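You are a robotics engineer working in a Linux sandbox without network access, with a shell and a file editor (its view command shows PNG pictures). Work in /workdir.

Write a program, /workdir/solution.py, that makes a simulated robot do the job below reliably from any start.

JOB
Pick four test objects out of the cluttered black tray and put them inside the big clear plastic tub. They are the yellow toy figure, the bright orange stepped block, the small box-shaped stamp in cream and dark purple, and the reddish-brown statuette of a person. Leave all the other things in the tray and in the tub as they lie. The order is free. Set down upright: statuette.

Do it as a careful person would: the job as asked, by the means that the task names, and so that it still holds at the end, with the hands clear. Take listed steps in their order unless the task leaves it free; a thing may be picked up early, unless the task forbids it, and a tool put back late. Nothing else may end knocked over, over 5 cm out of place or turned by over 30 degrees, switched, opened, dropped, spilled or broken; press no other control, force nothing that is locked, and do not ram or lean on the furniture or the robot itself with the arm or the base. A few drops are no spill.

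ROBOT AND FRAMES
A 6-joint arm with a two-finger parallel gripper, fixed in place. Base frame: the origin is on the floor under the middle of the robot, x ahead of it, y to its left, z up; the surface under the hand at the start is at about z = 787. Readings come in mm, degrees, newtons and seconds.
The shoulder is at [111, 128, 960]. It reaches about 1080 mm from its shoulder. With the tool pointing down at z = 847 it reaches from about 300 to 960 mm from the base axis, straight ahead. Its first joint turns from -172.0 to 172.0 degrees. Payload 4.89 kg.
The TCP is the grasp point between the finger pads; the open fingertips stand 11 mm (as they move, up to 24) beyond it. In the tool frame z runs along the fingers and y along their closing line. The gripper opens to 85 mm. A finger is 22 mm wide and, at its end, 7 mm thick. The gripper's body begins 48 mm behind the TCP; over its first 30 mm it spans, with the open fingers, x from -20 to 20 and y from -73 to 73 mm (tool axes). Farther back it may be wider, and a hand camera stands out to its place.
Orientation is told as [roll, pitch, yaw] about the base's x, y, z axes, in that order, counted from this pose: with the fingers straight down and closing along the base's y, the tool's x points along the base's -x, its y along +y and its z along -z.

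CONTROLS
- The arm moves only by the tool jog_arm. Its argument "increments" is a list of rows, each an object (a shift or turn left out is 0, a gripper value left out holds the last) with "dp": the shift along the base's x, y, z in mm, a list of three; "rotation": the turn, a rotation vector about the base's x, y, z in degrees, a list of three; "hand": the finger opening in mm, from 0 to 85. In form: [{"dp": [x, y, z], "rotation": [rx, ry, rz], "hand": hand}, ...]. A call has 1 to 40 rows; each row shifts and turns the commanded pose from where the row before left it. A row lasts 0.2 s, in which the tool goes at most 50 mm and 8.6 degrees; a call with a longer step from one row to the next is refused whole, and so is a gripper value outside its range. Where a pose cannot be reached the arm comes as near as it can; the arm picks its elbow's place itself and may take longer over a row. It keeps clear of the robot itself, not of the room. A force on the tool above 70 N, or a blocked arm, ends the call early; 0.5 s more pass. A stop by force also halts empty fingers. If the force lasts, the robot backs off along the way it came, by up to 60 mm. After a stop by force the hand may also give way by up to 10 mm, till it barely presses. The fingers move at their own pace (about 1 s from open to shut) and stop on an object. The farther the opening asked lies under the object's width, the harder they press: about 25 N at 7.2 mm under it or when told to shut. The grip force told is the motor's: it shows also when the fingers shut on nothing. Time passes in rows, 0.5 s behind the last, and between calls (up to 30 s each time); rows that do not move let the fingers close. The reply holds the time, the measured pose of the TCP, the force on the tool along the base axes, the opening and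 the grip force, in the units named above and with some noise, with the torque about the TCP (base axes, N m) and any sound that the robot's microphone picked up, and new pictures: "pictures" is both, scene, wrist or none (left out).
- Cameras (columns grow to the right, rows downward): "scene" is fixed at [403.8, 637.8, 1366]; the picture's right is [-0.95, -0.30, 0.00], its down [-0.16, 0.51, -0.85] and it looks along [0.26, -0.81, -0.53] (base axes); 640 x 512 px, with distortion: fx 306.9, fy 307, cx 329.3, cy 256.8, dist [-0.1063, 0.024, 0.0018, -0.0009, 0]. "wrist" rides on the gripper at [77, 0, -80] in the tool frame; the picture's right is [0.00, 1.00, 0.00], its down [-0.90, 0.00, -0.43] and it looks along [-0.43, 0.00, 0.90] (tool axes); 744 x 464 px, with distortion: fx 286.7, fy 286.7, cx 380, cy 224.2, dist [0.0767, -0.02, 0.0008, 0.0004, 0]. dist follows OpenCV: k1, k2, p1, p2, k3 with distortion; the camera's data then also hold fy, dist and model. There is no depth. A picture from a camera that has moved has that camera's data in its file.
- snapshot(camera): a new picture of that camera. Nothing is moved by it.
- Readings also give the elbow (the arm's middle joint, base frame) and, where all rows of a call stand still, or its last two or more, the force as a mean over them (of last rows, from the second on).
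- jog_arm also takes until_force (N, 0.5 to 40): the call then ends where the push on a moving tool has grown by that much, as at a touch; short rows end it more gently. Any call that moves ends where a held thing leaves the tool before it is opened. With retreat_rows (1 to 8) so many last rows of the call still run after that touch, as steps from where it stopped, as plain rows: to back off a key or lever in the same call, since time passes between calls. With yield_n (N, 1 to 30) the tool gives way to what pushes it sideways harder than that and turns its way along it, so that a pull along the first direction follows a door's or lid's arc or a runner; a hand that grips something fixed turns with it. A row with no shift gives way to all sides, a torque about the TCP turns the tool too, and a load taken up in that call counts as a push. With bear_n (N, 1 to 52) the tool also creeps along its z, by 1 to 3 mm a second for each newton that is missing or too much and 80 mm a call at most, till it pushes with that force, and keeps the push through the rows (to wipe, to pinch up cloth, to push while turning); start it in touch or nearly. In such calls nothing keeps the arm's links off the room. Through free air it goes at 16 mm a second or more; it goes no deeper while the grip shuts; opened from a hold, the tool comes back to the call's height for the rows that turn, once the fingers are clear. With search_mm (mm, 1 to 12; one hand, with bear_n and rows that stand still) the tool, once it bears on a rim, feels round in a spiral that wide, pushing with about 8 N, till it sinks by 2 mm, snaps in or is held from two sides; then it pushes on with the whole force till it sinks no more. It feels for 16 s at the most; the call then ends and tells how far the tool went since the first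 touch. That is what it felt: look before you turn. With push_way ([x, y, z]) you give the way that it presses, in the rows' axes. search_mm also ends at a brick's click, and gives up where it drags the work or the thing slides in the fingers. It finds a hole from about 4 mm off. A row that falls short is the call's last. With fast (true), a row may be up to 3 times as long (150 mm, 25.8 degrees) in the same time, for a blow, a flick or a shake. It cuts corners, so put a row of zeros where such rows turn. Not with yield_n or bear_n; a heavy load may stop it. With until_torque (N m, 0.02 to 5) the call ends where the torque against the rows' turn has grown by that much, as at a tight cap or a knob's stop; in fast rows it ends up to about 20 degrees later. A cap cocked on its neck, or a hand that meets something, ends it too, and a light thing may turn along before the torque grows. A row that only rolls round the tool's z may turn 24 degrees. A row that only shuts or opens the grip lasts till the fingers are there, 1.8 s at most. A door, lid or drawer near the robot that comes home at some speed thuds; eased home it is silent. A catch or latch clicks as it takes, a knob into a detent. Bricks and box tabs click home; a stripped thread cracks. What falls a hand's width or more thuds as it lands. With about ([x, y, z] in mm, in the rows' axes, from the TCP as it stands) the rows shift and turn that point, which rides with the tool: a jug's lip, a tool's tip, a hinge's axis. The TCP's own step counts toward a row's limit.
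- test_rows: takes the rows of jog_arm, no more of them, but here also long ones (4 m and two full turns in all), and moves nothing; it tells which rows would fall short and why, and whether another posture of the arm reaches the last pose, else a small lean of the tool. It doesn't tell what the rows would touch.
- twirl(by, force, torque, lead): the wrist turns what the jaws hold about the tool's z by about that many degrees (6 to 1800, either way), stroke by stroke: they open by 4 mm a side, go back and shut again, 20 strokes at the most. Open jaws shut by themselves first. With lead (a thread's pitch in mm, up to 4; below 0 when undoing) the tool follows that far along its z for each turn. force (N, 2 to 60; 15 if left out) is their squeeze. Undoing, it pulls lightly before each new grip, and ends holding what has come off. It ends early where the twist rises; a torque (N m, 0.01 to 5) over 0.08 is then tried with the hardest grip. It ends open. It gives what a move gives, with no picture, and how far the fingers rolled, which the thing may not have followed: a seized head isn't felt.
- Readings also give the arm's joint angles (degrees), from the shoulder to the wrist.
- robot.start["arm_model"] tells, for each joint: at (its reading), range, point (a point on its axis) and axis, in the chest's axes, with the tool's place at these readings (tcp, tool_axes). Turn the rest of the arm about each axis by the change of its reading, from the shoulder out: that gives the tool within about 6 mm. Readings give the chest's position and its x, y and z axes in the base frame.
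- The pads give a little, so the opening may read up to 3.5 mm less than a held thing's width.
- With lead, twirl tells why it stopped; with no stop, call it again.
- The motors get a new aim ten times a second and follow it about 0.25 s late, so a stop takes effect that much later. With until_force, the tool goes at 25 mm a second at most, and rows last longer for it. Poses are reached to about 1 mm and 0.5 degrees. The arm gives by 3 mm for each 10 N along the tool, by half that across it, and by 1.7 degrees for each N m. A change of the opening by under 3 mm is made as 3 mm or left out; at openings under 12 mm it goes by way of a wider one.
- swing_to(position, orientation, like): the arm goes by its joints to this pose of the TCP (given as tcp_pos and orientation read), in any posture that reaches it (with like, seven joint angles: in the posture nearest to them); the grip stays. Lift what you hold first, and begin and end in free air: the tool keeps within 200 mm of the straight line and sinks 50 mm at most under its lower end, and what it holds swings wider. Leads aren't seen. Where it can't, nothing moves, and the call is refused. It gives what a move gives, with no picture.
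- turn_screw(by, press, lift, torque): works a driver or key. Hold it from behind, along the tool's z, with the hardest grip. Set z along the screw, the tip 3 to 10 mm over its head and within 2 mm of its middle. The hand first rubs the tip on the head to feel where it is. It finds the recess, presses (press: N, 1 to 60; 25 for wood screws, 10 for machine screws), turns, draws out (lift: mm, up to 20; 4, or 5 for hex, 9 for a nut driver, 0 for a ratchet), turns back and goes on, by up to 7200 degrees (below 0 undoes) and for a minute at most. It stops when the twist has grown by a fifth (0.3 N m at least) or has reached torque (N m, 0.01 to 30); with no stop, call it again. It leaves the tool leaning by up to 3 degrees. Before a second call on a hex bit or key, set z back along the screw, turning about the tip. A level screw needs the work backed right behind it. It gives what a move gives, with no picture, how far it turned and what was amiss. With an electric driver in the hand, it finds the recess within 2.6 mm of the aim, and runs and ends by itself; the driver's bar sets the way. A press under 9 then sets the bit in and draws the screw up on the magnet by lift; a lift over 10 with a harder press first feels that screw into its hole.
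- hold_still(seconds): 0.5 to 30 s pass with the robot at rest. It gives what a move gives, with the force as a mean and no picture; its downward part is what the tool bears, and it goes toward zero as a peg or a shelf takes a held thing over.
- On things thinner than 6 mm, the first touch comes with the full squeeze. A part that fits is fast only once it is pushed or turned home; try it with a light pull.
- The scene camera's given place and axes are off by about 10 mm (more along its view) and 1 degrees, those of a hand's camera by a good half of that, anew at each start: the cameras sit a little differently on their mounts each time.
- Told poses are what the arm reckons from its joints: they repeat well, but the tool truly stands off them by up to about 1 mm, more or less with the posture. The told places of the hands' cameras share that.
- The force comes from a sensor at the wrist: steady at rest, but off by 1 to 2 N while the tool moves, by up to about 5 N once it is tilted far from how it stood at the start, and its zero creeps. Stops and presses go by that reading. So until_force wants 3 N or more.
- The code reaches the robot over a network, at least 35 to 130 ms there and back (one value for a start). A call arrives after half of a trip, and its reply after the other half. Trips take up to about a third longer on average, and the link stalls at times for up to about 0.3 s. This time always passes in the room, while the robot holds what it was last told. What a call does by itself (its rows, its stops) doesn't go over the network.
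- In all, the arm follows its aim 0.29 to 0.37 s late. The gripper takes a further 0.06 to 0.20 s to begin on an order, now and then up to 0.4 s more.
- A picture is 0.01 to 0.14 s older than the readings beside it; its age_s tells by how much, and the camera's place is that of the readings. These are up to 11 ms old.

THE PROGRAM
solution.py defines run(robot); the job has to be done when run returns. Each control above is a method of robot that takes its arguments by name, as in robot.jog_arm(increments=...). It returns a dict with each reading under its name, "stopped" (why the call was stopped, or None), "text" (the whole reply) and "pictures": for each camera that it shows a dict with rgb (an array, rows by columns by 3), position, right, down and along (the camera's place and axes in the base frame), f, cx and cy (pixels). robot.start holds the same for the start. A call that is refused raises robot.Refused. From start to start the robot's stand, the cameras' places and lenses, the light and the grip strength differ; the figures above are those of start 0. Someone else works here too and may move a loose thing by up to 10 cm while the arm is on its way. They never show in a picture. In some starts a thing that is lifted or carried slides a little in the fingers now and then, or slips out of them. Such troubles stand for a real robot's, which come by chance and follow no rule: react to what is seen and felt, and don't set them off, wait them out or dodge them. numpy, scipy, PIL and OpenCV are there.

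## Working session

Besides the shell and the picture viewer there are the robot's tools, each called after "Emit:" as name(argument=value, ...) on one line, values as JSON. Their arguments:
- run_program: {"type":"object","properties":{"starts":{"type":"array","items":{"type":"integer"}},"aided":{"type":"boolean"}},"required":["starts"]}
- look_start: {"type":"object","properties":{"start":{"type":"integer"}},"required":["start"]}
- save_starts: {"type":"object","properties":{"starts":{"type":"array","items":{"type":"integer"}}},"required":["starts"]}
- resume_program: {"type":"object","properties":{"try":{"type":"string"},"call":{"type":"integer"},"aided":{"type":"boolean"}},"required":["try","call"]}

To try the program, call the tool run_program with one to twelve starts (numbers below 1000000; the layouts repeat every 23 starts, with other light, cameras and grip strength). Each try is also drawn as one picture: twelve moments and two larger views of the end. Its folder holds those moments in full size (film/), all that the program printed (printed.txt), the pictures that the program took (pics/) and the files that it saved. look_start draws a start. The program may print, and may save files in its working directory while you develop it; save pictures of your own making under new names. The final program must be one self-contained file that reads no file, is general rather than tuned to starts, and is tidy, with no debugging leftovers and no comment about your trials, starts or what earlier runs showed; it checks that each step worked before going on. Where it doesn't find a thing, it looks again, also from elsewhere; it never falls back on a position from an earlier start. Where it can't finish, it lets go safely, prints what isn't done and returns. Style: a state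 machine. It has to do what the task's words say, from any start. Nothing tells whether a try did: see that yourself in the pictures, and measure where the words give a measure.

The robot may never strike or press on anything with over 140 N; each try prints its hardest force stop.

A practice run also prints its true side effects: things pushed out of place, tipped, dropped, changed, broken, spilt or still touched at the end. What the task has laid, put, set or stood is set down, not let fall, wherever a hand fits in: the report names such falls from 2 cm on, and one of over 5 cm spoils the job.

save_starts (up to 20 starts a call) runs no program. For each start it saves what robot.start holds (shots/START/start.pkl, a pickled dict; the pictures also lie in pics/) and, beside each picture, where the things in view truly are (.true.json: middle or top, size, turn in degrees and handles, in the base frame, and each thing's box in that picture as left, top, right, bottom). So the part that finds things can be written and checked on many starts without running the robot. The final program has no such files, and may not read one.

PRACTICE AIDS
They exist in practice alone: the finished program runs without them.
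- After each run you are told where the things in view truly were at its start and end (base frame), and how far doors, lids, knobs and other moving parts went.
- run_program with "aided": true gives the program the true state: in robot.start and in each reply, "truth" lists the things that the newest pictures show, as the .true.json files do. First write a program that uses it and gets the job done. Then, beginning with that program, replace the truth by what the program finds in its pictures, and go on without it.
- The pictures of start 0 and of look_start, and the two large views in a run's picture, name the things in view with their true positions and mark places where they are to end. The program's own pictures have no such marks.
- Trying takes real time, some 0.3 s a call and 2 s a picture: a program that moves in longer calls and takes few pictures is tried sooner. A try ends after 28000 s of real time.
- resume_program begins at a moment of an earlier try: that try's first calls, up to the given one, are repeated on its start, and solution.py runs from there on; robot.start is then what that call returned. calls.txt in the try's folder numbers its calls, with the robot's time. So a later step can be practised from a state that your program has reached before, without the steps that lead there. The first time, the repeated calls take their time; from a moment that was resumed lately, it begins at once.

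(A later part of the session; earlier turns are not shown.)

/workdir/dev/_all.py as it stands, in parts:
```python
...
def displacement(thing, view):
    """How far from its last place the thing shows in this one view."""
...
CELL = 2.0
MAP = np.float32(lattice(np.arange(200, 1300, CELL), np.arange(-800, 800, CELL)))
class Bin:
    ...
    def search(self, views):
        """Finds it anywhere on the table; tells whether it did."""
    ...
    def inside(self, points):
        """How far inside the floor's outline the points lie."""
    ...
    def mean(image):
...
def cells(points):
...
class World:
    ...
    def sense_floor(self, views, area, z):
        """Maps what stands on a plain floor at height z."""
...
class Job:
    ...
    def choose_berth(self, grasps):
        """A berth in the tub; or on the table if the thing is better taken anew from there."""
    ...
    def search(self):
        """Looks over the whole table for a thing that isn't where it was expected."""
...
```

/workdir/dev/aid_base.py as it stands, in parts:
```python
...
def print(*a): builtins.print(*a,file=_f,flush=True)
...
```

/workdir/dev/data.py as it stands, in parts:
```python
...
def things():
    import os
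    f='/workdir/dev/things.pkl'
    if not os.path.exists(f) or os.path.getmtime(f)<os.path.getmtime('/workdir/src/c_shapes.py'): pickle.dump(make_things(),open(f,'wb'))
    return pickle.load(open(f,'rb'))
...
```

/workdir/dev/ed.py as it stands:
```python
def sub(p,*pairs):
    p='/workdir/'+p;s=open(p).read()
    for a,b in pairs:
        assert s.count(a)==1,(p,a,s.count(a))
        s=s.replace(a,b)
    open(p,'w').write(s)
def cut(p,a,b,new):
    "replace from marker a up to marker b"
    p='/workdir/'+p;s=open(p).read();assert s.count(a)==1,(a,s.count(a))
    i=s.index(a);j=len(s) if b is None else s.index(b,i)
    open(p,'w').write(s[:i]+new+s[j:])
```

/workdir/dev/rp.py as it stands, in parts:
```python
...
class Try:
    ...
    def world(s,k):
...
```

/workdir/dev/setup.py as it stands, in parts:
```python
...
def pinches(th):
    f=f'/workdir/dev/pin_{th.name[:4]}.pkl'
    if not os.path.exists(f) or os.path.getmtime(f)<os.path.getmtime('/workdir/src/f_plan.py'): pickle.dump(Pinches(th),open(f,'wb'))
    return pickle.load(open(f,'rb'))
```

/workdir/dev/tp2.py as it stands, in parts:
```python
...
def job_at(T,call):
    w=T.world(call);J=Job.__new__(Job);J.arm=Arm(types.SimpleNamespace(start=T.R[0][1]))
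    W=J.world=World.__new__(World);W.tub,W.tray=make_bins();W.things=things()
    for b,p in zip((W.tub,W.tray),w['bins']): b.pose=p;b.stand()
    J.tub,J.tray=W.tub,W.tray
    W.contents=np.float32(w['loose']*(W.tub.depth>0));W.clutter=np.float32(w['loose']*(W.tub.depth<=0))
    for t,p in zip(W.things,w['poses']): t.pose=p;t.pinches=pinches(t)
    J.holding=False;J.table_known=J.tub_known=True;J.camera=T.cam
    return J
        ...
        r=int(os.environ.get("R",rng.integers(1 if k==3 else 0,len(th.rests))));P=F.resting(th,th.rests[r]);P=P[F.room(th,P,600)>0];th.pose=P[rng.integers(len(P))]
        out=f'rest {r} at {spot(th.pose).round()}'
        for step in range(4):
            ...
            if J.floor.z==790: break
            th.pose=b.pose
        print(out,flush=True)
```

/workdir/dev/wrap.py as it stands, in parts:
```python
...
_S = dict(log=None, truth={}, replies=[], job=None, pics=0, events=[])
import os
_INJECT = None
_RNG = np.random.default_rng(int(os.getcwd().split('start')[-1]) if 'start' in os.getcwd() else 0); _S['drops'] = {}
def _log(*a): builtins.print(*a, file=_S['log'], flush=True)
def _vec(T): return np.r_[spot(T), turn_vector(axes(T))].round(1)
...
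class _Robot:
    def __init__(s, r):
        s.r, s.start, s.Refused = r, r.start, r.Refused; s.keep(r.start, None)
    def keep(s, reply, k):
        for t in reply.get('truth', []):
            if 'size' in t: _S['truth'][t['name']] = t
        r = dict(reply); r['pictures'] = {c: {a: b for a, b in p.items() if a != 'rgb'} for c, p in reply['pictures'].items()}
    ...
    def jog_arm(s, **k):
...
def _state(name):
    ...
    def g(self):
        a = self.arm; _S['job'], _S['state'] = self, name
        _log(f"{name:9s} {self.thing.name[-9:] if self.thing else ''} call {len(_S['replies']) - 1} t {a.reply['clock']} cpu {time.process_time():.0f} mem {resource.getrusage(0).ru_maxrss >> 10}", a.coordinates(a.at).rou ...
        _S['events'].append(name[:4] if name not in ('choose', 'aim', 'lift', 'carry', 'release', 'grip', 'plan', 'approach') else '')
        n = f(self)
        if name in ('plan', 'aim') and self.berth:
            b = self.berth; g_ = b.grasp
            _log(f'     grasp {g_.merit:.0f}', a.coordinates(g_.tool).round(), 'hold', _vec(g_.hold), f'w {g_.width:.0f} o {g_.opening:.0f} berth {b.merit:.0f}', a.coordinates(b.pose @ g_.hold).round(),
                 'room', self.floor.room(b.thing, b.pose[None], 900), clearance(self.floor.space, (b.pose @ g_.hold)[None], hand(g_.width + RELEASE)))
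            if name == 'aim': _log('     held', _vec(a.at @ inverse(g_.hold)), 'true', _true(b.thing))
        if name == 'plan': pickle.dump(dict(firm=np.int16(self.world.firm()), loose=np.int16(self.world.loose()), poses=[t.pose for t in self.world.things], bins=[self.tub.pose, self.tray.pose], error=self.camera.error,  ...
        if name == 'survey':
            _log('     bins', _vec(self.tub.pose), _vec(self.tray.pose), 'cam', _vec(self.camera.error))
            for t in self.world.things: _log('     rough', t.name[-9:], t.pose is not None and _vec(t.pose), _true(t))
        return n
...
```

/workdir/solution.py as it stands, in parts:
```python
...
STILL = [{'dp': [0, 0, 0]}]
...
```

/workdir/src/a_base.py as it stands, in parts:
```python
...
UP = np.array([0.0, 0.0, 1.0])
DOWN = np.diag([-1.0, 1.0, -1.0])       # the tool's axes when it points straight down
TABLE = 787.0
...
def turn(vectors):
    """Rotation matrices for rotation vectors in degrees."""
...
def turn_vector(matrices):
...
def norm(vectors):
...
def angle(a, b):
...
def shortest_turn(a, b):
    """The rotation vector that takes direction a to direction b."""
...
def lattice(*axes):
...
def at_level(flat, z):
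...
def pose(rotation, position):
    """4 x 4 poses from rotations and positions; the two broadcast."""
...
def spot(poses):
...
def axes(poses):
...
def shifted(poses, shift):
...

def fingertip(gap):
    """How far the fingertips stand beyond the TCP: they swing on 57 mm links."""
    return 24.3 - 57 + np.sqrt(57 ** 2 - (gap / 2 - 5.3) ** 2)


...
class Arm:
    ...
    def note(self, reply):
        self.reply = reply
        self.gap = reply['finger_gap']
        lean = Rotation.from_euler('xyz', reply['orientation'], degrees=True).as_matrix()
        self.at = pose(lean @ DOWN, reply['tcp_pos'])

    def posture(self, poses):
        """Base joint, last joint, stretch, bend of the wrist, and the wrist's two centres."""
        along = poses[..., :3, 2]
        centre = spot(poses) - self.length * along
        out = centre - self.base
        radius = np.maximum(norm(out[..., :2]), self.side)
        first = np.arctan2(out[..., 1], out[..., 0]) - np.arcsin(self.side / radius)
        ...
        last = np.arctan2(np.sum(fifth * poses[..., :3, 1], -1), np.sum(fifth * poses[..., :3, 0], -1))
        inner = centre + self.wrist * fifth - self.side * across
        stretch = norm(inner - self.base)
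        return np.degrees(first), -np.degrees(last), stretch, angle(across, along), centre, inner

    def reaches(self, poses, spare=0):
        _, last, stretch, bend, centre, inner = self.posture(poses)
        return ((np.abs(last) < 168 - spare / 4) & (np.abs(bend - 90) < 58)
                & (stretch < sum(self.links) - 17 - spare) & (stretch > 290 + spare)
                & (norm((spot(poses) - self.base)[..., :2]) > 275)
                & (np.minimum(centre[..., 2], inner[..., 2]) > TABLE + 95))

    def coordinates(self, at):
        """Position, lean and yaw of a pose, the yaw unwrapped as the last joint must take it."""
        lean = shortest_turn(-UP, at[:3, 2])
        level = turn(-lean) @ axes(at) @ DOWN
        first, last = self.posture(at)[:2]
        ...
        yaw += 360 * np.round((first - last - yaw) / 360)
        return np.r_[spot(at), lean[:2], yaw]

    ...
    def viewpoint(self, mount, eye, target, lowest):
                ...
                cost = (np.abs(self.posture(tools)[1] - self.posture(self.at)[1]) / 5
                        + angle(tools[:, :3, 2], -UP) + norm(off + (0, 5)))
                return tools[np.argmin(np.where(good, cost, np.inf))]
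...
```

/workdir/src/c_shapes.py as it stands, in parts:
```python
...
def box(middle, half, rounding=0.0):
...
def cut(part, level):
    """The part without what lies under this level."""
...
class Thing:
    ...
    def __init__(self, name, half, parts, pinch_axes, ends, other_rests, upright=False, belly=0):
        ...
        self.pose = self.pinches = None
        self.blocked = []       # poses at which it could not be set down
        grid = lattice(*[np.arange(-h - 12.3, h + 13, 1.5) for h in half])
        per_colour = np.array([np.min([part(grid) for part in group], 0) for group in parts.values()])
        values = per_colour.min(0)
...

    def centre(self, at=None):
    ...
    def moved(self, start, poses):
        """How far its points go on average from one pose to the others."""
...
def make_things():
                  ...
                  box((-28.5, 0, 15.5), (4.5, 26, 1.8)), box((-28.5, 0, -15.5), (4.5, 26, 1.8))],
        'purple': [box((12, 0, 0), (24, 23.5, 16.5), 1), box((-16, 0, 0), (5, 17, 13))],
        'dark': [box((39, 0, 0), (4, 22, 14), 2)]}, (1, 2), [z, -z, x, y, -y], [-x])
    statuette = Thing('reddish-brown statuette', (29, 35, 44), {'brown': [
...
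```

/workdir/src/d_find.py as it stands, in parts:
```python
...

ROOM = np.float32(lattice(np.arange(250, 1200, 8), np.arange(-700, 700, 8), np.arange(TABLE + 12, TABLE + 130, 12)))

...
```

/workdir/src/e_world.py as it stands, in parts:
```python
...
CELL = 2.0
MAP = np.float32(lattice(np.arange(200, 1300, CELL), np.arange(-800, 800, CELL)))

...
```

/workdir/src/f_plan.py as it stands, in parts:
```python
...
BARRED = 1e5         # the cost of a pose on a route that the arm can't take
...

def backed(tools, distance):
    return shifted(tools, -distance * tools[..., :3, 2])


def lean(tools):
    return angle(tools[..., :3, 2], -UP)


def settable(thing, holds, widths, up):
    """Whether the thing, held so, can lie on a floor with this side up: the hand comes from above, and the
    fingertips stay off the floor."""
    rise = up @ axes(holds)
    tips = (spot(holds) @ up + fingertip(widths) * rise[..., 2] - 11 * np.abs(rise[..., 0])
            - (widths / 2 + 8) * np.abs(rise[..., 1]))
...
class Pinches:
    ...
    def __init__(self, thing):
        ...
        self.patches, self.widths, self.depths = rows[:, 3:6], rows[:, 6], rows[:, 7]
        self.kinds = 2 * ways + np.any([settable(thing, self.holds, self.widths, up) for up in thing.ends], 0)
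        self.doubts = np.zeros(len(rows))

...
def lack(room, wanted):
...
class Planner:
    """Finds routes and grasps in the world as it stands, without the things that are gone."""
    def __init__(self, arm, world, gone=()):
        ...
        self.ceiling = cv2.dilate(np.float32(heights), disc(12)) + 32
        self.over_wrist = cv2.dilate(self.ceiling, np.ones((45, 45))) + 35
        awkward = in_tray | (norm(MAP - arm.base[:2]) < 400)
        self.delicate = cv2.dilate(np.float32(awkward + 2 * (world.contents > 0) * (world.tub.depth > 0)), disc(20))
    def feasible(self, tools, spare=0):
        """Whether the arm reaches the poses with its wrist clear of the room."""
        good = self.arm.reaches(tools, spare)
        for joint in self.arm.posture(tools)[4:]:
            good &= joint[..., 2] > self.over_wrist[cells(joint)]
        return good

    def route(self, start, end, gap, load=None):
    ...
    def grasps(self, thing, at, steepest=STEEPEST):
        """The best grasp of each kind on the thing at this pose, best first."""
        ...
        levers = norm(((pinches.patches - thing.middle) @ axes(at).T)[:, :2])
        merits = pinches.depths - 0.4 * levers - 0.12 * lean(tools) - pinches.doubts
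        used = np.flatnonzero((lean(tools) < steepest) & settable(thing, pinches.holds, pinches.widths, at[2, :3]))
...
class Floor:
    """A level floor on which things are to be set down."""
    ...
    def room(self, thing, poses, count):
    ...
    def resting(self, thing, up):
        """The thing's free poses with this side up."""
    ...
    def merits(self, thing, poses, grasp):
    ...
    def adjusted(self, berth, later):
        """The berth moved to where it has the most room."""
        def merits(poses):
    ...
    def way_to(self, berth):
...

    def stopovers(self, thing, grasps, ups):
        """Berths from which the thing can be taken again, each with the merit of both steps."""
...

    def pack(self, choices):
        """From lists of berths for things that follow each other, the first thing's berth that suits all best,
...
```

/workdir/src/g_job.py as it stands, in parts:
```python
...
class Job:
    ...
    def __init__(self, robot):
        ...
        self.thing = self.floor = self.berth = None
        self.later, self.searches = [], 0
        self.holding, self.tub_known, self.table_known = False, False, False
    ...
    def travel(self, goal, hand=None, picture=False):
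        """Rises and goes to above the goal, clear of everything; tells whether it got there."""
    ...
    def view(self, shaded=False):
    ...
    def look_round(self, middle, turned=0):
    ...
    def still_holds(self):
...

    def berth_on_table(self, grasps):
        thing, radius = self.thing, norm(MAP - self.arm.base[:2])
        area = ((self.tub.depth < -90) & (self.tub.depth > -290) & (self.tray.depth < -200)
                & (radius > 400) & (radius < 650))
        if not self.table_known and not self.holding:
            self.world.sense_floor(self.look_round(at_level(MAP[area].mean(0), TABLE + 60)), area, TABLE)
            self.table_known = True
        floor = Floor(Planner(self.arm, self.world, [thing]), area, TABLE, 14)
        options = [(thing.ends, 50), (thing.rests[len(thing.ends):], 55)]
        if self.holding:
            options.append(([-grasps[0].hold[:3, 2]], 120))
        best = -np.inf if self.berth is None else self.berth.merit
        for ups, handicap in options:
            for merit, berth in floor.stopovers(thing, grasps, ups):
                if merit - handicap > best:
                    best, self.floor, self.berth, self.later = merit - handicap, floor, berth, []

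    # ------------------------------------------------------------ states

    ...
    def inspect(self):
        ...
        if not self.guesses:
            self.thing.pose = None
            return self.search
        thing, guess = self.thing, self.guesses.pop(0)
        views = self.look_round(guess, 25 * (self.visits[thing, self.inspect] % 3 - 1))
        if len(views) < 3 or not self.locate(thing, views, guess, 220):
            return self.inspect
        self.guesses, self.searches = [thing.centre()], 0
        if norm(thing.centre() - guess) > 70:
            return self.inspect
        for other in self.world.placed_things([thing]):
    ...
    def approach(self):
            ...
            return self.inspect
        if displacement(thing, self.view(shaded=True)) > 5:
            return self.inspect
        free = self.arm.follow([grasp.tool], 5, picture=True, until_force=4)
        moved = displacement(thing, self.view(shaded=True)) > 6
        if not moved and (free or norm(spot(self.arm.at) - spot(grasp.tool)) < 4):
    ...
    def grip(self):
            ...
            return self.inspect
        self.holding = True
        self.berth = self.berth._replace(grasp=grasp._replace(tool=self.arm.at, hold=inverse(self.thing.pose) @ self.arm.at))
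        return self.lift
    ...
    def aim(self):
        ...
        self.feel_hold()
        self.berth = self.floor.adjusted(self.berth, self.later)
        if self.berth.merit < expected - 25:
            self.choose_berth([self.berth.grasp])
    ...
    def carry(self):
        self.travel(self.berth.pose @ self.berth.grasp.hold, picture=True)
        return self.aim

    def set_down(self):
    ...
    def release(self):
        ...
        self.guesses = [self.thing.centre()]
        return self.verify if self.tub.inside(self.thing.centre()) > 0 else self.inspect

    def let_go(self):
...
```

```bash
cd /workdir/dev && python - <<'E'
from ed import *
sub('src/a_base.py',
("""bend of the wrist, and the wrist's two centres.""","""bend of the wrist, and the centres of its three joints."""),
("""        inner = centre + self.wrist * fifth - self.side * across
        stretch = norm(inner - self.base)
        return np.degrees(first), -np.degrees(last), stretch, angle(across, along), centre, inner
""","""        joints = np.array([centre, centre + self.wrist * fifth, centre + self.wrist * fifth - self.side * across])
        return np.degrees(first), -np.degrees(last), norm(joints[2] - self.base), angle(across, along), joints
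"""),
("""        _, last, stretch, bend, centre, inner = self.posture(poses)
""","""        _, last, stretch, bend, joints = self.posture(poses)
"""),
("""(stretch > 290 + spare)
                & (norm((spot(poses) - self.base)[..., :2]) > 275)
                & (np.minimum(centre[..., 2], inner[..., 2]) > TABLE + 95))""","""(stretch > 170 + 3 * lean(poses) + spare)
                & (norm((spot(poses) - self.base)[..., :2]) > 220 + 2 * lean(poses))
                & (joints[..., 2].min(0) > TABLE + 95))"""),
("""def fingertip(gap):""","""def lean(tools):
    return angle(tools[..., :3, 2], -UP)


def backed(tools, distance):
    return shifted(tools, -distance * tools[..., :3, 2])


def fingertip(gap):"""),
("""        lean = Rotation.from_euler('xyz', reply['orientation'], degrees=True).as_matrix()
        self.at = pose(lean @ DOWN, reply['tcp_pos'])""","""        turned = Rotation.from_euler('xyz', reply['orientation'], degrees=True).as_matrix()
        self.at = pose(turned @ DOWN, reply['tcp_pos'])"""),
("""        lean = shortest_turn(-UP, at[:3, 2])
        level = turn(-lean) @ axes(at) @ DOWN""","""        slant = shortest_turn(-UP, at[:3, 2])
        level = turn(-slant) @ axes(at) @ DOWN"""),
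("return np.r_[spot(at), lean[:2], yaw]","return np.r_[spot(at), slant[:2], yaw]"),
("+ angle(tools[:, :3, 2], -UP) + norm(off + (0, 5)))","+ lean(tools) + norm(off + (0, 5)))"))
sub('src/c_shapes.py',
("""        'purple': [box((12, 0, 0), (24, 23.5, 16.5), 1), box((-16, 0, 0), (5, 17, 13))],
        'dark': [box((39, 0, 0), (4, 22, 14), 2)]},""","""        'purple': [box((12, 0, 0), (24, 23.5, 16.5), 1)],
        'dark': [box((39, 0, 0), (4, 22, 14), 2), box((-16, 0, 0), (5, 17, 13)), box((-11, 0, 0), (2, 22, 15))]},
       """),
("""        self.blocked = []       # poses at which it could not be set down
""","""        self.blocked = []       # poses at which it could not be set down
        self.stops = []         # the sides that were up when it was put on the table to be taken anew
"""))
sub('src/f_plan.py',
("""def backed(tools, distance):
    return shifted(tools, -distance * tools[..., :3, 2])


def lean(tools):
    return angle(tools[..., :3, 2], -UP)


""",""),
("""        self.over_wrist = cv2.dilate(self.ceiling, np.ones((45, 45))) + 35
""","""        ball = 82 ** 2 - np.sum(lattice(*[4 * CELL * np.arange(-10, 11)] * 2) ** 2, -1)
        self.over_wrist = ndimage.grey_dilation(ndimage.maximum_filter(heights, 4)[2::4, 2::4], footprint=ball > 0,
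                                                structure=np.sqrt(np.abs(ball)))
"""),
("""        good = self.arm.reaches(tools, spare)
        for joint in self.arm.posture(tools)[4:]:
            good &= joint[..., 2] > self.over_wrist[cells(joint)]
        return good
""","""        joints = self.arm.posture(tools)[4]
        rows, columns = cells(joints)
        return self.arm.reaches(tools, spare) & np.all(joints[..., 2] > self.over_wrist[rows // 4, columns // 4], 0)
"""))
cut('src/f_plan.py',"    def stopovers(","    def pack(",'''    def stopovers(self, thing, grasps, up):
        """Berths with this side up from which the thing can be taken on, each with the merit of both steps."""
        amiss = angle(thing.rests[:, None], thing.ends).min(1)
        onward = amiss < max(angle(up, thing.ends).min() - 30, 1)
        berths, found = self.berths(thing, grasps, [up]), []
        while berths and len(found) < 5:
            berth = berths[0]
            if self.way_to(berth)[0] < BARRED:
                sequels = [grasp.merit - 0.7 * angle(grasp.hold[:3, 2], -rest) - 0.5 * degrees
                           for grasp in self.planner.grasps(thing, berth.pose)
                           for rest, degrees in zip(thing.rests[onward], amiss[onward])
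                           if settable(thing, grasp.hold, grasp.width, rest)]
                found.append((berth.merit + max(sequels, default=-300), berth))
            berths = [other for other in berths if norm(turn_vector(axes(other.pose) @ axes(berth.pose).T)) > 35]
        return found

''')
sub('src/f_plan.py',("self.kinds = 2 * ways + np.any([settable(thing, self.holds, self.widths, up) for up in thing.ends], 0)",
"""self.kinds = 64 * ways + sum(settable(thing, self.holds, self.widths, up) * 2 ** k
                                     for k, up in enumerate(thing.rests))"""))
cut('src/g_job.py',"    def berth_on_table(","    # ------------------------------------------------------------ states",'''    def berth_on_table(self, grasps):
        thing, radius = self.thing, norm(MAP - self.arm.base[:2])
        sideways = np.abs((MAP - spot(self.tub.pose)[:2]) @ self.tub.pose[:2, 1])
        area = (self.tub.depth < -90) & (sideways < 150) & (self.tray.depth < -170) & (radius > 380) & (radius < 650)
        if not self.table_known and not self.holding:
            self.world.sense_floor(self.look_round(at_level(MAP[area].mean(0), TABLE + 60)), area, TABLE)
            self.table_known = True
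        floor = Floor(Planner(self.arm, self.world, [thing]), area, TABLE, 14)
        options = [(up, 50 + 40 * sum(angle(up, stop) < 10 for stop in thing.stops)) for up in thing.rests]
        if self.holding:
            options.append((-grasps[0].hold[:3, 2], 150))
        best = self.berth.merit if self.berth else -np.inf if self.holding else -290
        for up, handicap in options:
            for merit, berth in floor.stopovers(thing, grasps, up):
                if merit - handicap > best:
                    best, self.floor, self.berth, self.later = merit - handicap, floor, berth, []

''')
sub('src/g_job.py',
("""        self.berth = self.floor.adjusted(self.berth, self.later)
        if self.berth.merit < expected - 25:""","""        if self.floor.merits(self.thing, self.berth.pose[None], self.berth.grasp)[0] < expected - 2:
            self.berth = self.floor.adjusted(self.berth, self.later)
        if self.berth.merit < expected - 25:"""),
("""        self.travel(self.berth.pose @ self.berth.grasp.hold, picture=True)
        return self.aim
""","""        if not self.travel(self.berth.pose @ self.berth.grasp.hold, picture=True) and self.still_holds():
            self.thing.blocked.append(self.berth.pose)
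        return self.aim
"""),
("""        return self.verify if self.tub.inside(self.thing.centre()) > 0 else self.inspect
""","""        if self.tub.inside(self.thing.centre()) > 0:
            return self.verify
        self.thing.stops.append(self.thing.pose[2, :3])
        return self.inspect
"""),
("""        self.thing.pose = None
        self.tub_known &=""","""        self.thing.pose, self.thing.stops = None, []
        self.tub_known &="""),
("""        thing, guess = self.thing, self.guesses.pop(0)
""","""        thing, guess, before = self.thing, self.guesses.pop(0), self.thing.pose
"""),
("""        self.guesses, self.searches = [thing.centre()], 0
""","""        self.guesses, self.searches = [thing.centre()], 0
        self.unmoved = self.unmoved + 1 if before is not None and thing.moved(before, thing.pose) < 4 else 0
"""),
("self.later, self.searches = [], 0","self.later, self.searches, self.unmoved = [], 0, 0"),
("""        if displacement(thing, self.view(shaded=True)) > 5:
            return self.inspect
""","""        wary = self.unmoved < 3
        if wary and displacement(thing, self.view(shaded=True)) > 5:
            return self.inspect
"""),
("moved = displacement(thing, self.view(shaded=True)) > 6","moved = wary and displacement(thing, self.view(shaded=True)) > 6"),
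("""        self.holding = True
""","""        self.holding, self.unmoved = True, 0
"""))
sub('dev/tp2.py',("th.pose=b.pose","th.pose=b.pose;th.stops.append(b.pose[2,:3])"),("out=f'rest","th.stops=[];out=f'rest"))
E
R=1 timeout 500 python tp2.py 010_start3 1 table 8
```

```text
Traceback (most recent call last):
  File "/workdir/dev/tp2.py", line 25, in <module>
    t0=time.time();G=Planner(J.arm,W,[th]).grasps(th,th.pose);J.choose_berth(G);b=J.berth
                                                              ~~~~~~~~~~~~~~^^^
  File "/workdir/dev/_all.py", line 1487, in choose_berth
    self.berth_in_tub(grasps)
    ~~~~~~~~~~~~~~~~~^^^^^^^^
  File "/workdir/dev/_all.py", line 1493, in berth_in_tub
    choices = [self.floor.berths(self.thing, grasps, self.thing.ends)]
               ~~~~~~~~~~~~~~~~~^^^^^^^^^^^^^^^^^^^^^^^^^^^^^^^^^^^^^
  File "/workdir/dev/_all.py", line 1291, in berths
    merits = self.merits(thing, poses, grasp)
  File "/workdir/dev/_all.py", line 1273, in merits
    used = self.planner.feasible(tools, 5)
  File "/workdir/dev/_all.py", line 1183, in feasible
    return self.arm.reaches(tools, spare) & np.all(joints[..., 2] > self.over_wrist[rows // 4, columns // 4], 0)
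                                                                    ~~~~~~~~~~~~~~~^^^^^^^^^^^^^^^^^^^^^^^^^
IndexError: index 137 is out of bounds for axis 0 with size 137
```

```bash
cd /workdir/dev && python - <<'E'
from ed import *
sub('src/e_world.py',("np.arange(200, 1300, CELL), np.arange(-800, 800, CELL)","np.arange(100, 1300, CELL), np.arange(-840, 760, CELL)"))
sub('src/d_find.py',("np.arange(250, 1200, 8), np.arange(-700, 700, 8)","np.arange(170, 1200, 8), np.arange(-760, 680, 8)"))
sub('dev/tp2.py',("    W.contents=","    if len(w['loose'])==550: w['loose']=np.pad(w['loose'],((50,0),(20,0)))[:,:800]\n    W.contents="))
E
R=1 timeout 550 python tp2.py 010_start3 1 table 8
```

```text
rest 1 at [564. -88. 810.] | g10 d72 lean 6>6 b9 table up 174 3s | g-1 d74 lean 24>60 b-10 table up 90 6s | g10 d31 lean 60>30 b-10 TUB up 0 4s
rest 1 at [564. 144. 810.] | g-5 d31 lean 24>60 b-16 table up 90 6s | g10 d31 lean 60>30 b-14 TUB up 0 4s
rest 1 at [ 492. -456.  810.] | g-1 d74 lean 24>60 b-10 table up 90 7s | g10 d31 lean 60>30 b-16 TUB up 0 5s
rest 1 at [500.  -8. 810.] | g-1 d74 lean 24>60 b-11 table up 90 6s | g10 d31 lean 60>30 b-10 TUB up 0 4s
rest 1 at [572. 168. 810.] | g-5 d31 lean 24>60 b-17 table up 90 7s | g10 d31 lean 60>30 b-14 TUB up 0 5s
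rest 1 at [ 500. -112.  810.] | g-1 d74 lean 24>60 b-10 table up 90 5s | g10 d31 lean 60>30 b-16 TUB up 0 4s
rest 1 at [548. 224. 810.] | g10 d72 lean 6>6 b7 table up 174 5s | g-1 d74 lean 24>60 b-10 table up 90 6s | g10 d31 lean 60>30 b-16 TUB up 0 4s
rest 1 at [412. 176. 810.] | g-1 d74 lean 24>60 b-12 table up 90 5s | g10 d31 lean 60>30 b-15 TUB up 0 4s
```

```bash
cd /workdir && cat > build.sh <<'E'
#!/bin/sh
cd /workdir
cat src/[a-z]_*.py > solution.py
[ "$1" = dev ] && sed "s/^_INJECT = None/_INJECT = ${2:-None}/; s/^_ONLY = None/_ONLY = ${3:-None}/" dev/wrap.py >> solution.py
python -c "import ast;ast.parse(open('solution.py').read())" && wc -l solution.py
E
cd dev && python - <<'E'
from ed import *
sub('dev/wrap.py',("_INJECT = None\n","_INJECT = None\n_ONLY = None\n"),
("        a = self.arm; _S['job'], _S['state'] = self, name\n","        a = self.arm; _S['job'], _S['state'] = self, name\n        if name == 'survey' and _ONLY: self.queue = [self.world.things[k] for k in _ONLY]\n"),
("        s.r, s.start, s.Refused = r, r.start, r.Refused; s.keep(r.start, None)\n","""        s.r, s.start, s.Refused = r, r.start, r.Refused
        if 'wrist' not in s.start['pictures']: s.start = dict(r.start, **r.jog_arm(increments=STILL * 2, pictures='wrist'))
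        s.keep(s.start, None)
"""),
("int(os.getcwd().split('start')[-1]) if 'start' in os.getcwd() else 0","int(''.join(filter(str.isdigit, os.getcwd().split('/')[-1])) or 0)"))
E
cd ..; ./build.sh dev None "[1]"; sed -n 50,56p runs/011_start8/calls.txt | cut -c1-150
```

```text
1821 solution.py
50 217.5 s jog_arm
51 220.7 s jog_arm
52 224.6 s jog_arm
53 228.6 s jog_arm
54 232.9 s jog_arm
55 240.4 s jog_arm
56 244.0 s jog_arm
```

Emit:
resume_program(try="011_start8", call=53, aided=true)

```text
start 8: the program ran to its end; ended at 813 s after 139 calls; force stops 0; side effects: none; picture: runs/014_start8/film.png
truly, at the start (base frame, mm): toy figure middle [718.0, 136.0, 824.0], turned -93.0 degrees; printed step block middle [697.0, 55.0, 840.0], turned -94.0 degrees; self-inking stamp middle [691.0, 4.0, 821.0], turned 89.0 degrees; printed statuette middle [883.0, 294.0, 846.0], turned -90.0 degrees
truly, at the end (base frame, mm): toy figure middle [987.0, -377.0, 811.0], turned 120.0 degrees; printed step block middle [801.0, -434.0, 828.0], turned -159.0 degrees; self-inking stamp middle [691.0, 4.0, 821.0], turned 89.0 degrees; printed statuette middle [883.0, 294.0, 846.0], turned -90.0 degrees; stamp grip middle [706.0, 4.0, 820.0], slid to -0.0 (shut 0.0, open 11.0); round tape measure middle [768.0, 91.0, 815.0], turned -90.0 degrees; pipe connector middle [817.0, -20.0, 828.0], turned -90.0 degrees; wall hook pack middle [820.0, 49.0, 821.0], turned -119.0 degrees; picking tray middle [850.0, 141.0, 831.0], turned -90.0 degrees; dish brush middle [831.0, 202.0, 841.0], turned -71.0 degrees; magnet pack middle [803.0, 204.0, 809.0], turned -70.0 degrees
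truly, parts that move: stamp grip slides from 0 (shut) to 11 (open) mm: -0 at the start, -0 to -0 on the way, -0 at the end
Not done: the orange stepped block was not set down in the tub.
Not done: the cream and purple stamp was not set down in the tub.
Not done: the reddish-brown statuette was not set down in the tub.
surv insp insp sear insp insp insp insp sear insp insp insp set_ insp reco insp set_ insp set_ veri revi fini
```

```bash
cd /workdir/dev && ./lg.sh 014_start8 0 200 1
```

```text
survey 0 [633 -364 971 0 0 100] gap 85.3
 bins [891 -321 787 0 0 0] [851 141 787 0 0 0] cam [1 -1 10 0 0 0]
 rough ped block False ([801 -434 828] -159 0)
 rough oy figure [774 242 853 3 -112 4] ([403 -240 808] 41 173)
 rough ple stamp False ([691 4 821] 89 92)
 rough statuette False ([883 294 846] -90 0)
inspect igure 13 [798 -184 1010 1 5 -10] gap 85.3
 fit oy figure score -0.56 purity -0.68 [803 250 855 -68 -70 -67] False
 fit oy figure score -0.11 purity -0.43 [1037 180 840 -24 72 99] False
 fit oy figure score -0.58 purity -0.74 [784 244 855 2 -89 2] False
 located False oy figure [774 242 853 3 -112 4] true ([403 -240 808] 41 173)
inspect igure 17 [774 207 1001 0 0 -150] gap 85.3
search igure 17 [774 207 1001 0 0 -150] gap 85.3
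inspect igure 23 [720 -380 1080 0 0 60] gap 85.3
 fit oy figure score -0.57 purity -0.69 [806 245 853 -70 -67 -71] False
 fit oy figure score -0.11 purity -0.38 [1055 205 855 -54 -111 113] False
 located False oy figure False true ([403 -240 808] 41 173)
inspect igure 27 [770 197 966 0 0 -160] gap 85.3
 fit oy figure score -0.57 purity -0.75 [764 248 855 -52 -86 -45] False
 fit oy figure score -0.08 purity -0.34 [1065 174 854 -54 -132 106] False
 located False oy figure False true ([403 -240 808] 41 173)
inspect igure 31 [817 241 966 0 0 -150] gap 85.3
 fit oy figure score -0.47 purity -0.66 [783 274 855 3 -91 2] False
 fit oy figure score -0.20 purity -0.38 [989 220 840 57 -3 167] False
 located False oy figure False true ([403 -240 808] 41 173)
inspect igure 35 [817 143 1015 0 0 100] gap 85.3
search igure 35 [817 143 1015 0 0 100] gap 85.3
inspect igure 41 [609 -444 1080 0 0 95] gap 85.3
 fit oy figure score -0.62 purity -0.77 [785 245 855 127 0 126] False
 fit oy figure score -0.02 purity -0.22 [1032 163 877 148 1 -56] False
 located False oy figure False true ([403 -240 808] 41 173)
inspect igure 45 [782 211 965 0 0 -150] gap 85.3
 fit oy figure score 1.15 purity 0.92 [403 -239 812 0 -1 -48] True
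 fit oy figure score 1.15 purity 0.92 [403 -239 811 0 -1 -48] True
 located True oy figure [403 -239 810 161 -73 8] true ([403 -240 808] 41 173)
inspect igure 49 [443 -322 1051 0 0 100] gap 85.3
 fit oy figure score 1.15 purity 0.94 [403 -239 810 161 -73 9] True
 fit oy figure score 1.15 purity 0.94 [403 -239 810 161 -73 9] True
 fit oy figure score 1.15 purity 0.94 [403 -239 810 161 -73 9] True
 located True oy figure [403 -239 810 161 -73 8] true ([403 -240 808] 41 173)
plan igure 53 [387 -305 965 0 0 50] gap 85.3
 grasp -12 [450 -292 816 29 26 -49] hold [70 0 2 -68 0 166] w 31 o 51 berth -19 [494 -335 927 15 -42 20] room [13] [59]
aim igure 63 [450 -291 1036 29 26 -48] gap 31.7
 grasp -12 [450 -291 1036 29 26 -48] hold [69 0 1 -69 0 165] w 31 o 51 berth -19 [494 -335 927 15 -42 20] room [13] [59]
 held [403 -239 1030 161 -73 9] true ([403 -240 1028] 42 173)
aim igure 64 [495 -336 1034 15 -42 20] gap 31.7
 grasp -12 [495 -336 1034 15 -42 20] hold [69 0 1 73 0 -163] w 31 o 51 berth -19 [493 -336 927 15 -39 20] room [13] [59]
 held [497 -335 964 -113 -20 -119] true ([495 -336 964] 110 89)
set_down igure 64 [495 -336 1034 15 -42 20] gap 31.7
 stop 67 force [492 -336 928] [1 -1 -1] gap 31.7
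inspect igure 70 [464 -346 962 14 -39 19] gap 42.4
 fit oy figure score 0.70 purity 0.89 [489 -337 858 -119 -20 -115] True
 fit oy figure score 0.70 purity 0.89 [489 -337 858 -118 -20 -115] True
 fit oy figure score 0.70 purity 0.89 [489 -337 858 -118 -20 -115] True
 located True oy figure [489 -337 857 -117 -19 -117] true ([489 -337 858] 110 91)
plan igure 74 [517 -407 1001 0 0 70] gap 85.3
 grasp 1 [504 -332 926 -20 57 19] hold [68 0 15 -173 0 46] w 31 o 51 berth -16 [676 -333 827 -30 -1 -88] room [7] [1]
 stop 80 held [505 -331 954] [-5 1 2] gap 0.0
aim igure 80 [505 -332 954 -20 57 19] gap 0.0
 grasp 1 [505 -331 926 -20 57 19] hold [68 0 16 -173 0 46] w 31 o 51 berth -16 [676 -333 828 -30 -1 -88] room [7] [1]
 held [489 -337 885 -117 -19 -116] true ([497 -324 858] 116 91)
recover igure 81 [505 -332 954 -20 57 19] gap 0.0
inspect igure 82 [505 -332 994 -20 57 19] gap 0.0
 fit oy figure score 0.70 purity 0.88 [497 -324 858 -114 -26 -111] True
 fit oy figure score 0.70 purity 0.89 [497 -324 858 -114 -26 -111] True
 located True oy figure [497 -324 857 -112 -26 -112] true ([497 -324 858] 116 91)
plan igure 87 [535 -393 971 0 0 100] gap 84.8
 grasp 0 [510 -318 929 -26 54 26] hold [72 0 13 -173 0 46] w 31 o 51 berth -17 [947 -421 825 -5 -30 -10] room [17] [8]
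aim igure 93 [509 -317 1075 -26 54 26] gap 32.0
 grasp 0 [509 -317 1075 -26 54 26] hold [73 0 11 -172 0 50] w 31 o 51 berth -24 [940 -390 822 17 -28 32] room [24] [1]
 held [496 -324 1001 -115 -26 -110] true ([497 -323 1004] 116 91)
aim igure 94 [941 -390 910 17 -28 32] gap 32.0
 grasp 0 [941 -390 910 17 -28 32] hold [76 0 8 -168 0 60] w 31 o 51 berth -9 [467 -470 816 26 30 -220] room [47] [19]
 held [1004 -349 893 -8 -2 -147] true ([1001 -352 895] 122 5)
aim igure 97 [466 -470 969 26 30 -220] gap 31.7
 grasp 0 [466 -470 969 26 30 -220] hold [81 -3 5 -161 -2 65] w 31 o 51 berth -7 [465 -454 938 44 -11 -105] room [59] [59]
 held [405 -416 955 -6 -3 -39] true ([411 -422 957] -131 8)
aim igure 99 [466 -455 990 45 -11 -105] gap 31.7
 grasp 0 [466 -455 990 45 -11 -105] hold [81 -2 9 -161 -2 64] w 31 o 51 berth -7 [464 -458 938 45 -11 -104] room [59] [59]
 held [466 -446 908 53 -77 53] true ([466 -448 916] -21 91)
set_down igure 99 [466 -455 990 45 -11 -105] gap 31.7
 stop 102 force [463 -457 932] [0 -1 -1] gap 31.7
inspect igure 106 [456 -490 964 46 -11 -104] gap 42.1
 fit oy figure score 0.73 purity 0.89 [465 -448 858 56 -78 55] True
 fit oy figure score 0.73 purity 0.89 [465 -448 858 56 -78 54] True
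 fit oy figure score 0.73 purity 0.89 [465 -448 858 56 -78 55] True
 located True oy figure [465 -448 857 55 -77 55] true ([464 -450 858] -19 91)
plan igure 110 [453 -517 993 0 0 50] gap 85.3
 grasp 9 [463 -457 922 57 -19 71] hold [64 0 8 0 -150 -0] w 31 o 51 berth -5 [924 -414 820 13 -27 -155] room [11] [11]
aim igure 116 [463 -456 974 57 -20 71] gap 31.7
 grasp 9 [463 -456 974 57 -20 71] hold [63 0 9 1 -148 -0] w 31 o 51 berth -6 [932 -410 821 16 -27 -149] room [10] [11]
 held [467 -445 910 56 -78 53] true ([465 -449 910] -19 91)
aim igure 118 [932 -410 949 15 -27 -149] gap 31.2
 grasp 9 [932 -410 949 15 -27 -149] hold [63 0 9 1 -148 -0] w 31 o 51 berth -6 [932 -410 821 16 -27 -149] room [10] [11]
 held [986 -377 938 0 0 -149] true ([988 -379 944] 119 6)
set_down igure 118 [932 -410 949 15 -27 -149] gap 31.2
 stop 121 force [932 -409 816] [1 -1 -0] gap 31.2
verify igure 125 [912 -421 854 16 -27 -149] gap 41.6
 fit oy figure score 1.10 purity 0.91 [989 -376 811 0 0 -149] True
 fit oy figure score 1.10 purity 0.91 [989 -376 810 0 0 -149] True
 located True oy figure [989 -376 811 0 0 -149] true ([987 -377 811] 120 0)
review igure 131 [959 -365 966 -9 -24 -180] gap 84.8
 fit oy figure score 0.70 purity 0.88 [989 -376 811 0 0 -149] True
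 fit oy figure score 0.70 purity 0.88 [989 -376 811 0 0 -149] True
 located True oy figure [989 -376 811 0 0 -149] true ([987 -377 811] 120 0)
finish 138 [798 -184 1010 1 5 -10] gap 84.8
```

```bash
cd /workdir/dev && python - <<'E'
from ed import *
sub('src/f_plan.py',("merits = pinches.depths - 0.4 * levers","merits = pinches.depths - lack(pinches.depths, 18) - 0.4 * levers"))
E
cat > tp4.py <<'E'
"offline statistics: plans for fallen things"
from tp2 import *
def cases(T,k,zone,n,seed=0):
    rng=np.random.default_rng(seed)
    calls=[int(re.search(r'call (\d+)',l).group(1)) for l in T.log if l.startswith('plan') and ['block','figure','stamp','statuette'][k] in l]
    J=job_at(T,calls[0]);W=J.world;th=J.thing=W.things[k];J.queue=W.things[k:]
    out=(W.tub.depth<-30)&(W.tray.depth<-30)&(MAP[...,0]<W.tub.pose[0,3]-200)&(abs(MAP[...,1]+150)<380)
    area={'tub':(W.tub.depth>10)&(MAP[...,0]<W.tub.pose[0,3]+30),'tray':(W.tray.depth>10)&(MAP[...,0]<W.tray.pose[0,3]-90),
      'wall':out&((W.tub.depth>-110)|(W.tray.depth>-90)),'near':out&(norm(MAP-(60,0))<380)&(MAP[...,0]>270)}[zone]
    F=Floor(Planner(J.arm,W,[th]),area,{'tub':790,'tray':803}.get(zone,787),4)
    for i in range(n):
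        r=rng.choice([[0,1,2,1,2,3],[0,1],[0,1,0,1,2,3,4,5],[1,2,3,4]][k]);P=F.resting(th,th.rests[r]);P=P[F.room(th,P,600)>0]
        if not len(P): continue
        th.pose=P[rng.integers(len(P))];th.stops=[]
        yield J,th,r
if __name__=='__main__':
  T=Try(sys.argv[1])
  for k in map(int,sys.argv[2]):
    for zone in sys.argv[3].split(','):
        res=[]
        for J,th,r in cases(T,k,zone,int(sys.argv[4])):
            out=f'r{r}'
            for step in range(4):
                G=Planner(J.arm,J.world,[th]).grasps(th,th.pose);J.choose_berth(G);b=J.berth
                if b is None: out+=f' NONE{len(G)}';break
                out+=f' {b.grasp.merit:.0f}/{b.merit:.0f}'
                if J.floor.z==790: break
                th.pose=b.pose;th.stops.append(b.pose[2,:3])
            else: out+=' LOOP'
            res.append(out)
        print(k,zone,' | '.join(res),flush=True)
E
python -c "
from tp4 import *
[pinches(t) for t in things()]"; (timeout 560 python tp4.py 010_start3 02 wall,near,tub 9 > o1.txt 2>&1 &) ; sleep 5; timeout 555 python tp4.py 010_start3 31 wall,near,tub 9 > o2.txt 2>&1; cat o1.txt o2.txt
```

```text
0 wall r3 4/-20 | r1 6/-1 | r1 8/5 | r0 34/33 | r1 6/0 | r1 8/4 | r1 7/4 | r3 12/2 23/20 | r1 29/11
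0 near r3 12/2 23/20 | r1 8/2 | r1 8/3 | r0 34/32 | r1 -3/-6 | r1 8/2 | r1 8/3 | r3 33/31 -2/-13 | r1 8/2
0 tub r3 -8/-15 -2/-12 | r1 NONE0 | r1 3/-1 | r0 28/25 | r1 6/3 | r1 -6/-10 | r1 8/4 | r3 -15/-23 -2/-12 | r1 6/3
2 wall r4 35/32 | r2 35/34 | r0 30/14 | r0 30/14 | r1 NONE0 | r3 28/21 | r2 35/34 | r5 29/21 | r3 34/28
2 near r4 34/26 | r2 35/32 | r0 30/16 | r0 32/11 | r1 NONE0 | r3 34/28 | r2 35/33 | r5 6/-4 | r3 36/26
2 tub r4 3/-8 | r2 27/21 | r0 NONE0 | r0 -9/-19 | r1 24/15 | r3 26/22 | r2 32/26 | r5 16/5 34/31 | r3 NONE0
3 wall r4 34/33 3/-22 | r3 34/34 5/-16 | r2 17/8 32/24 | r1 30/29 6/-9 | r1 30/28 6/-10 | r3 5/-15 | r3 5/2 3/-7 32/23 | r4 34/33 3/-22 | r3 26/26 5/-16
3 near r4 1/-9 32/22 | r3 1/-16 | r2 30/29 11/-5 | r1 3/-4 32/22 | r1 4/-0 6/-10 | r3 34/32 5/-17 | r3 34/33 5/-17 | r4 -6/-15 32/22 | r3 34/32 5/-17
3 tub r4 30/26 3/-22 | r3 4/-3 5/-15 | r2 NONE0 | r1 3/-3 6/-9 | r1 25/21 6/-9 | r3 14/7 5/-16 | r3 4/-0 5/-16 | r4 13/8 3/-22 | r3 4/-3 5/-16
1 wall r1 10/9 -5/-14 10/-16 | r1 3/2 -5/-14 10/-14 | r0 6/-0 | r0 5/-6 | r0 6/-1 | r1 -5/-15 10/-10 | r1 10/9 -5/-14 10/-10 | r1 10/9 -5/-14 10/-10 | r1 10/9 -5/-14 10/-16
1 near r1 -5/-16 10/-15 | r1 -5/-15 10/-15 | r0 6/-6 | r0 6/-6 | r0 -21/-30 | r1 10/8 -5/-14 10/-15 | r1 -5/-15 10/-15 | r1 -2/-4 -12/-19 10/-16 | r1 -12/-21 10/-15
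```

```bash
cd /workdir && ./build.sh dev
```

```text
1821 solution.py
```

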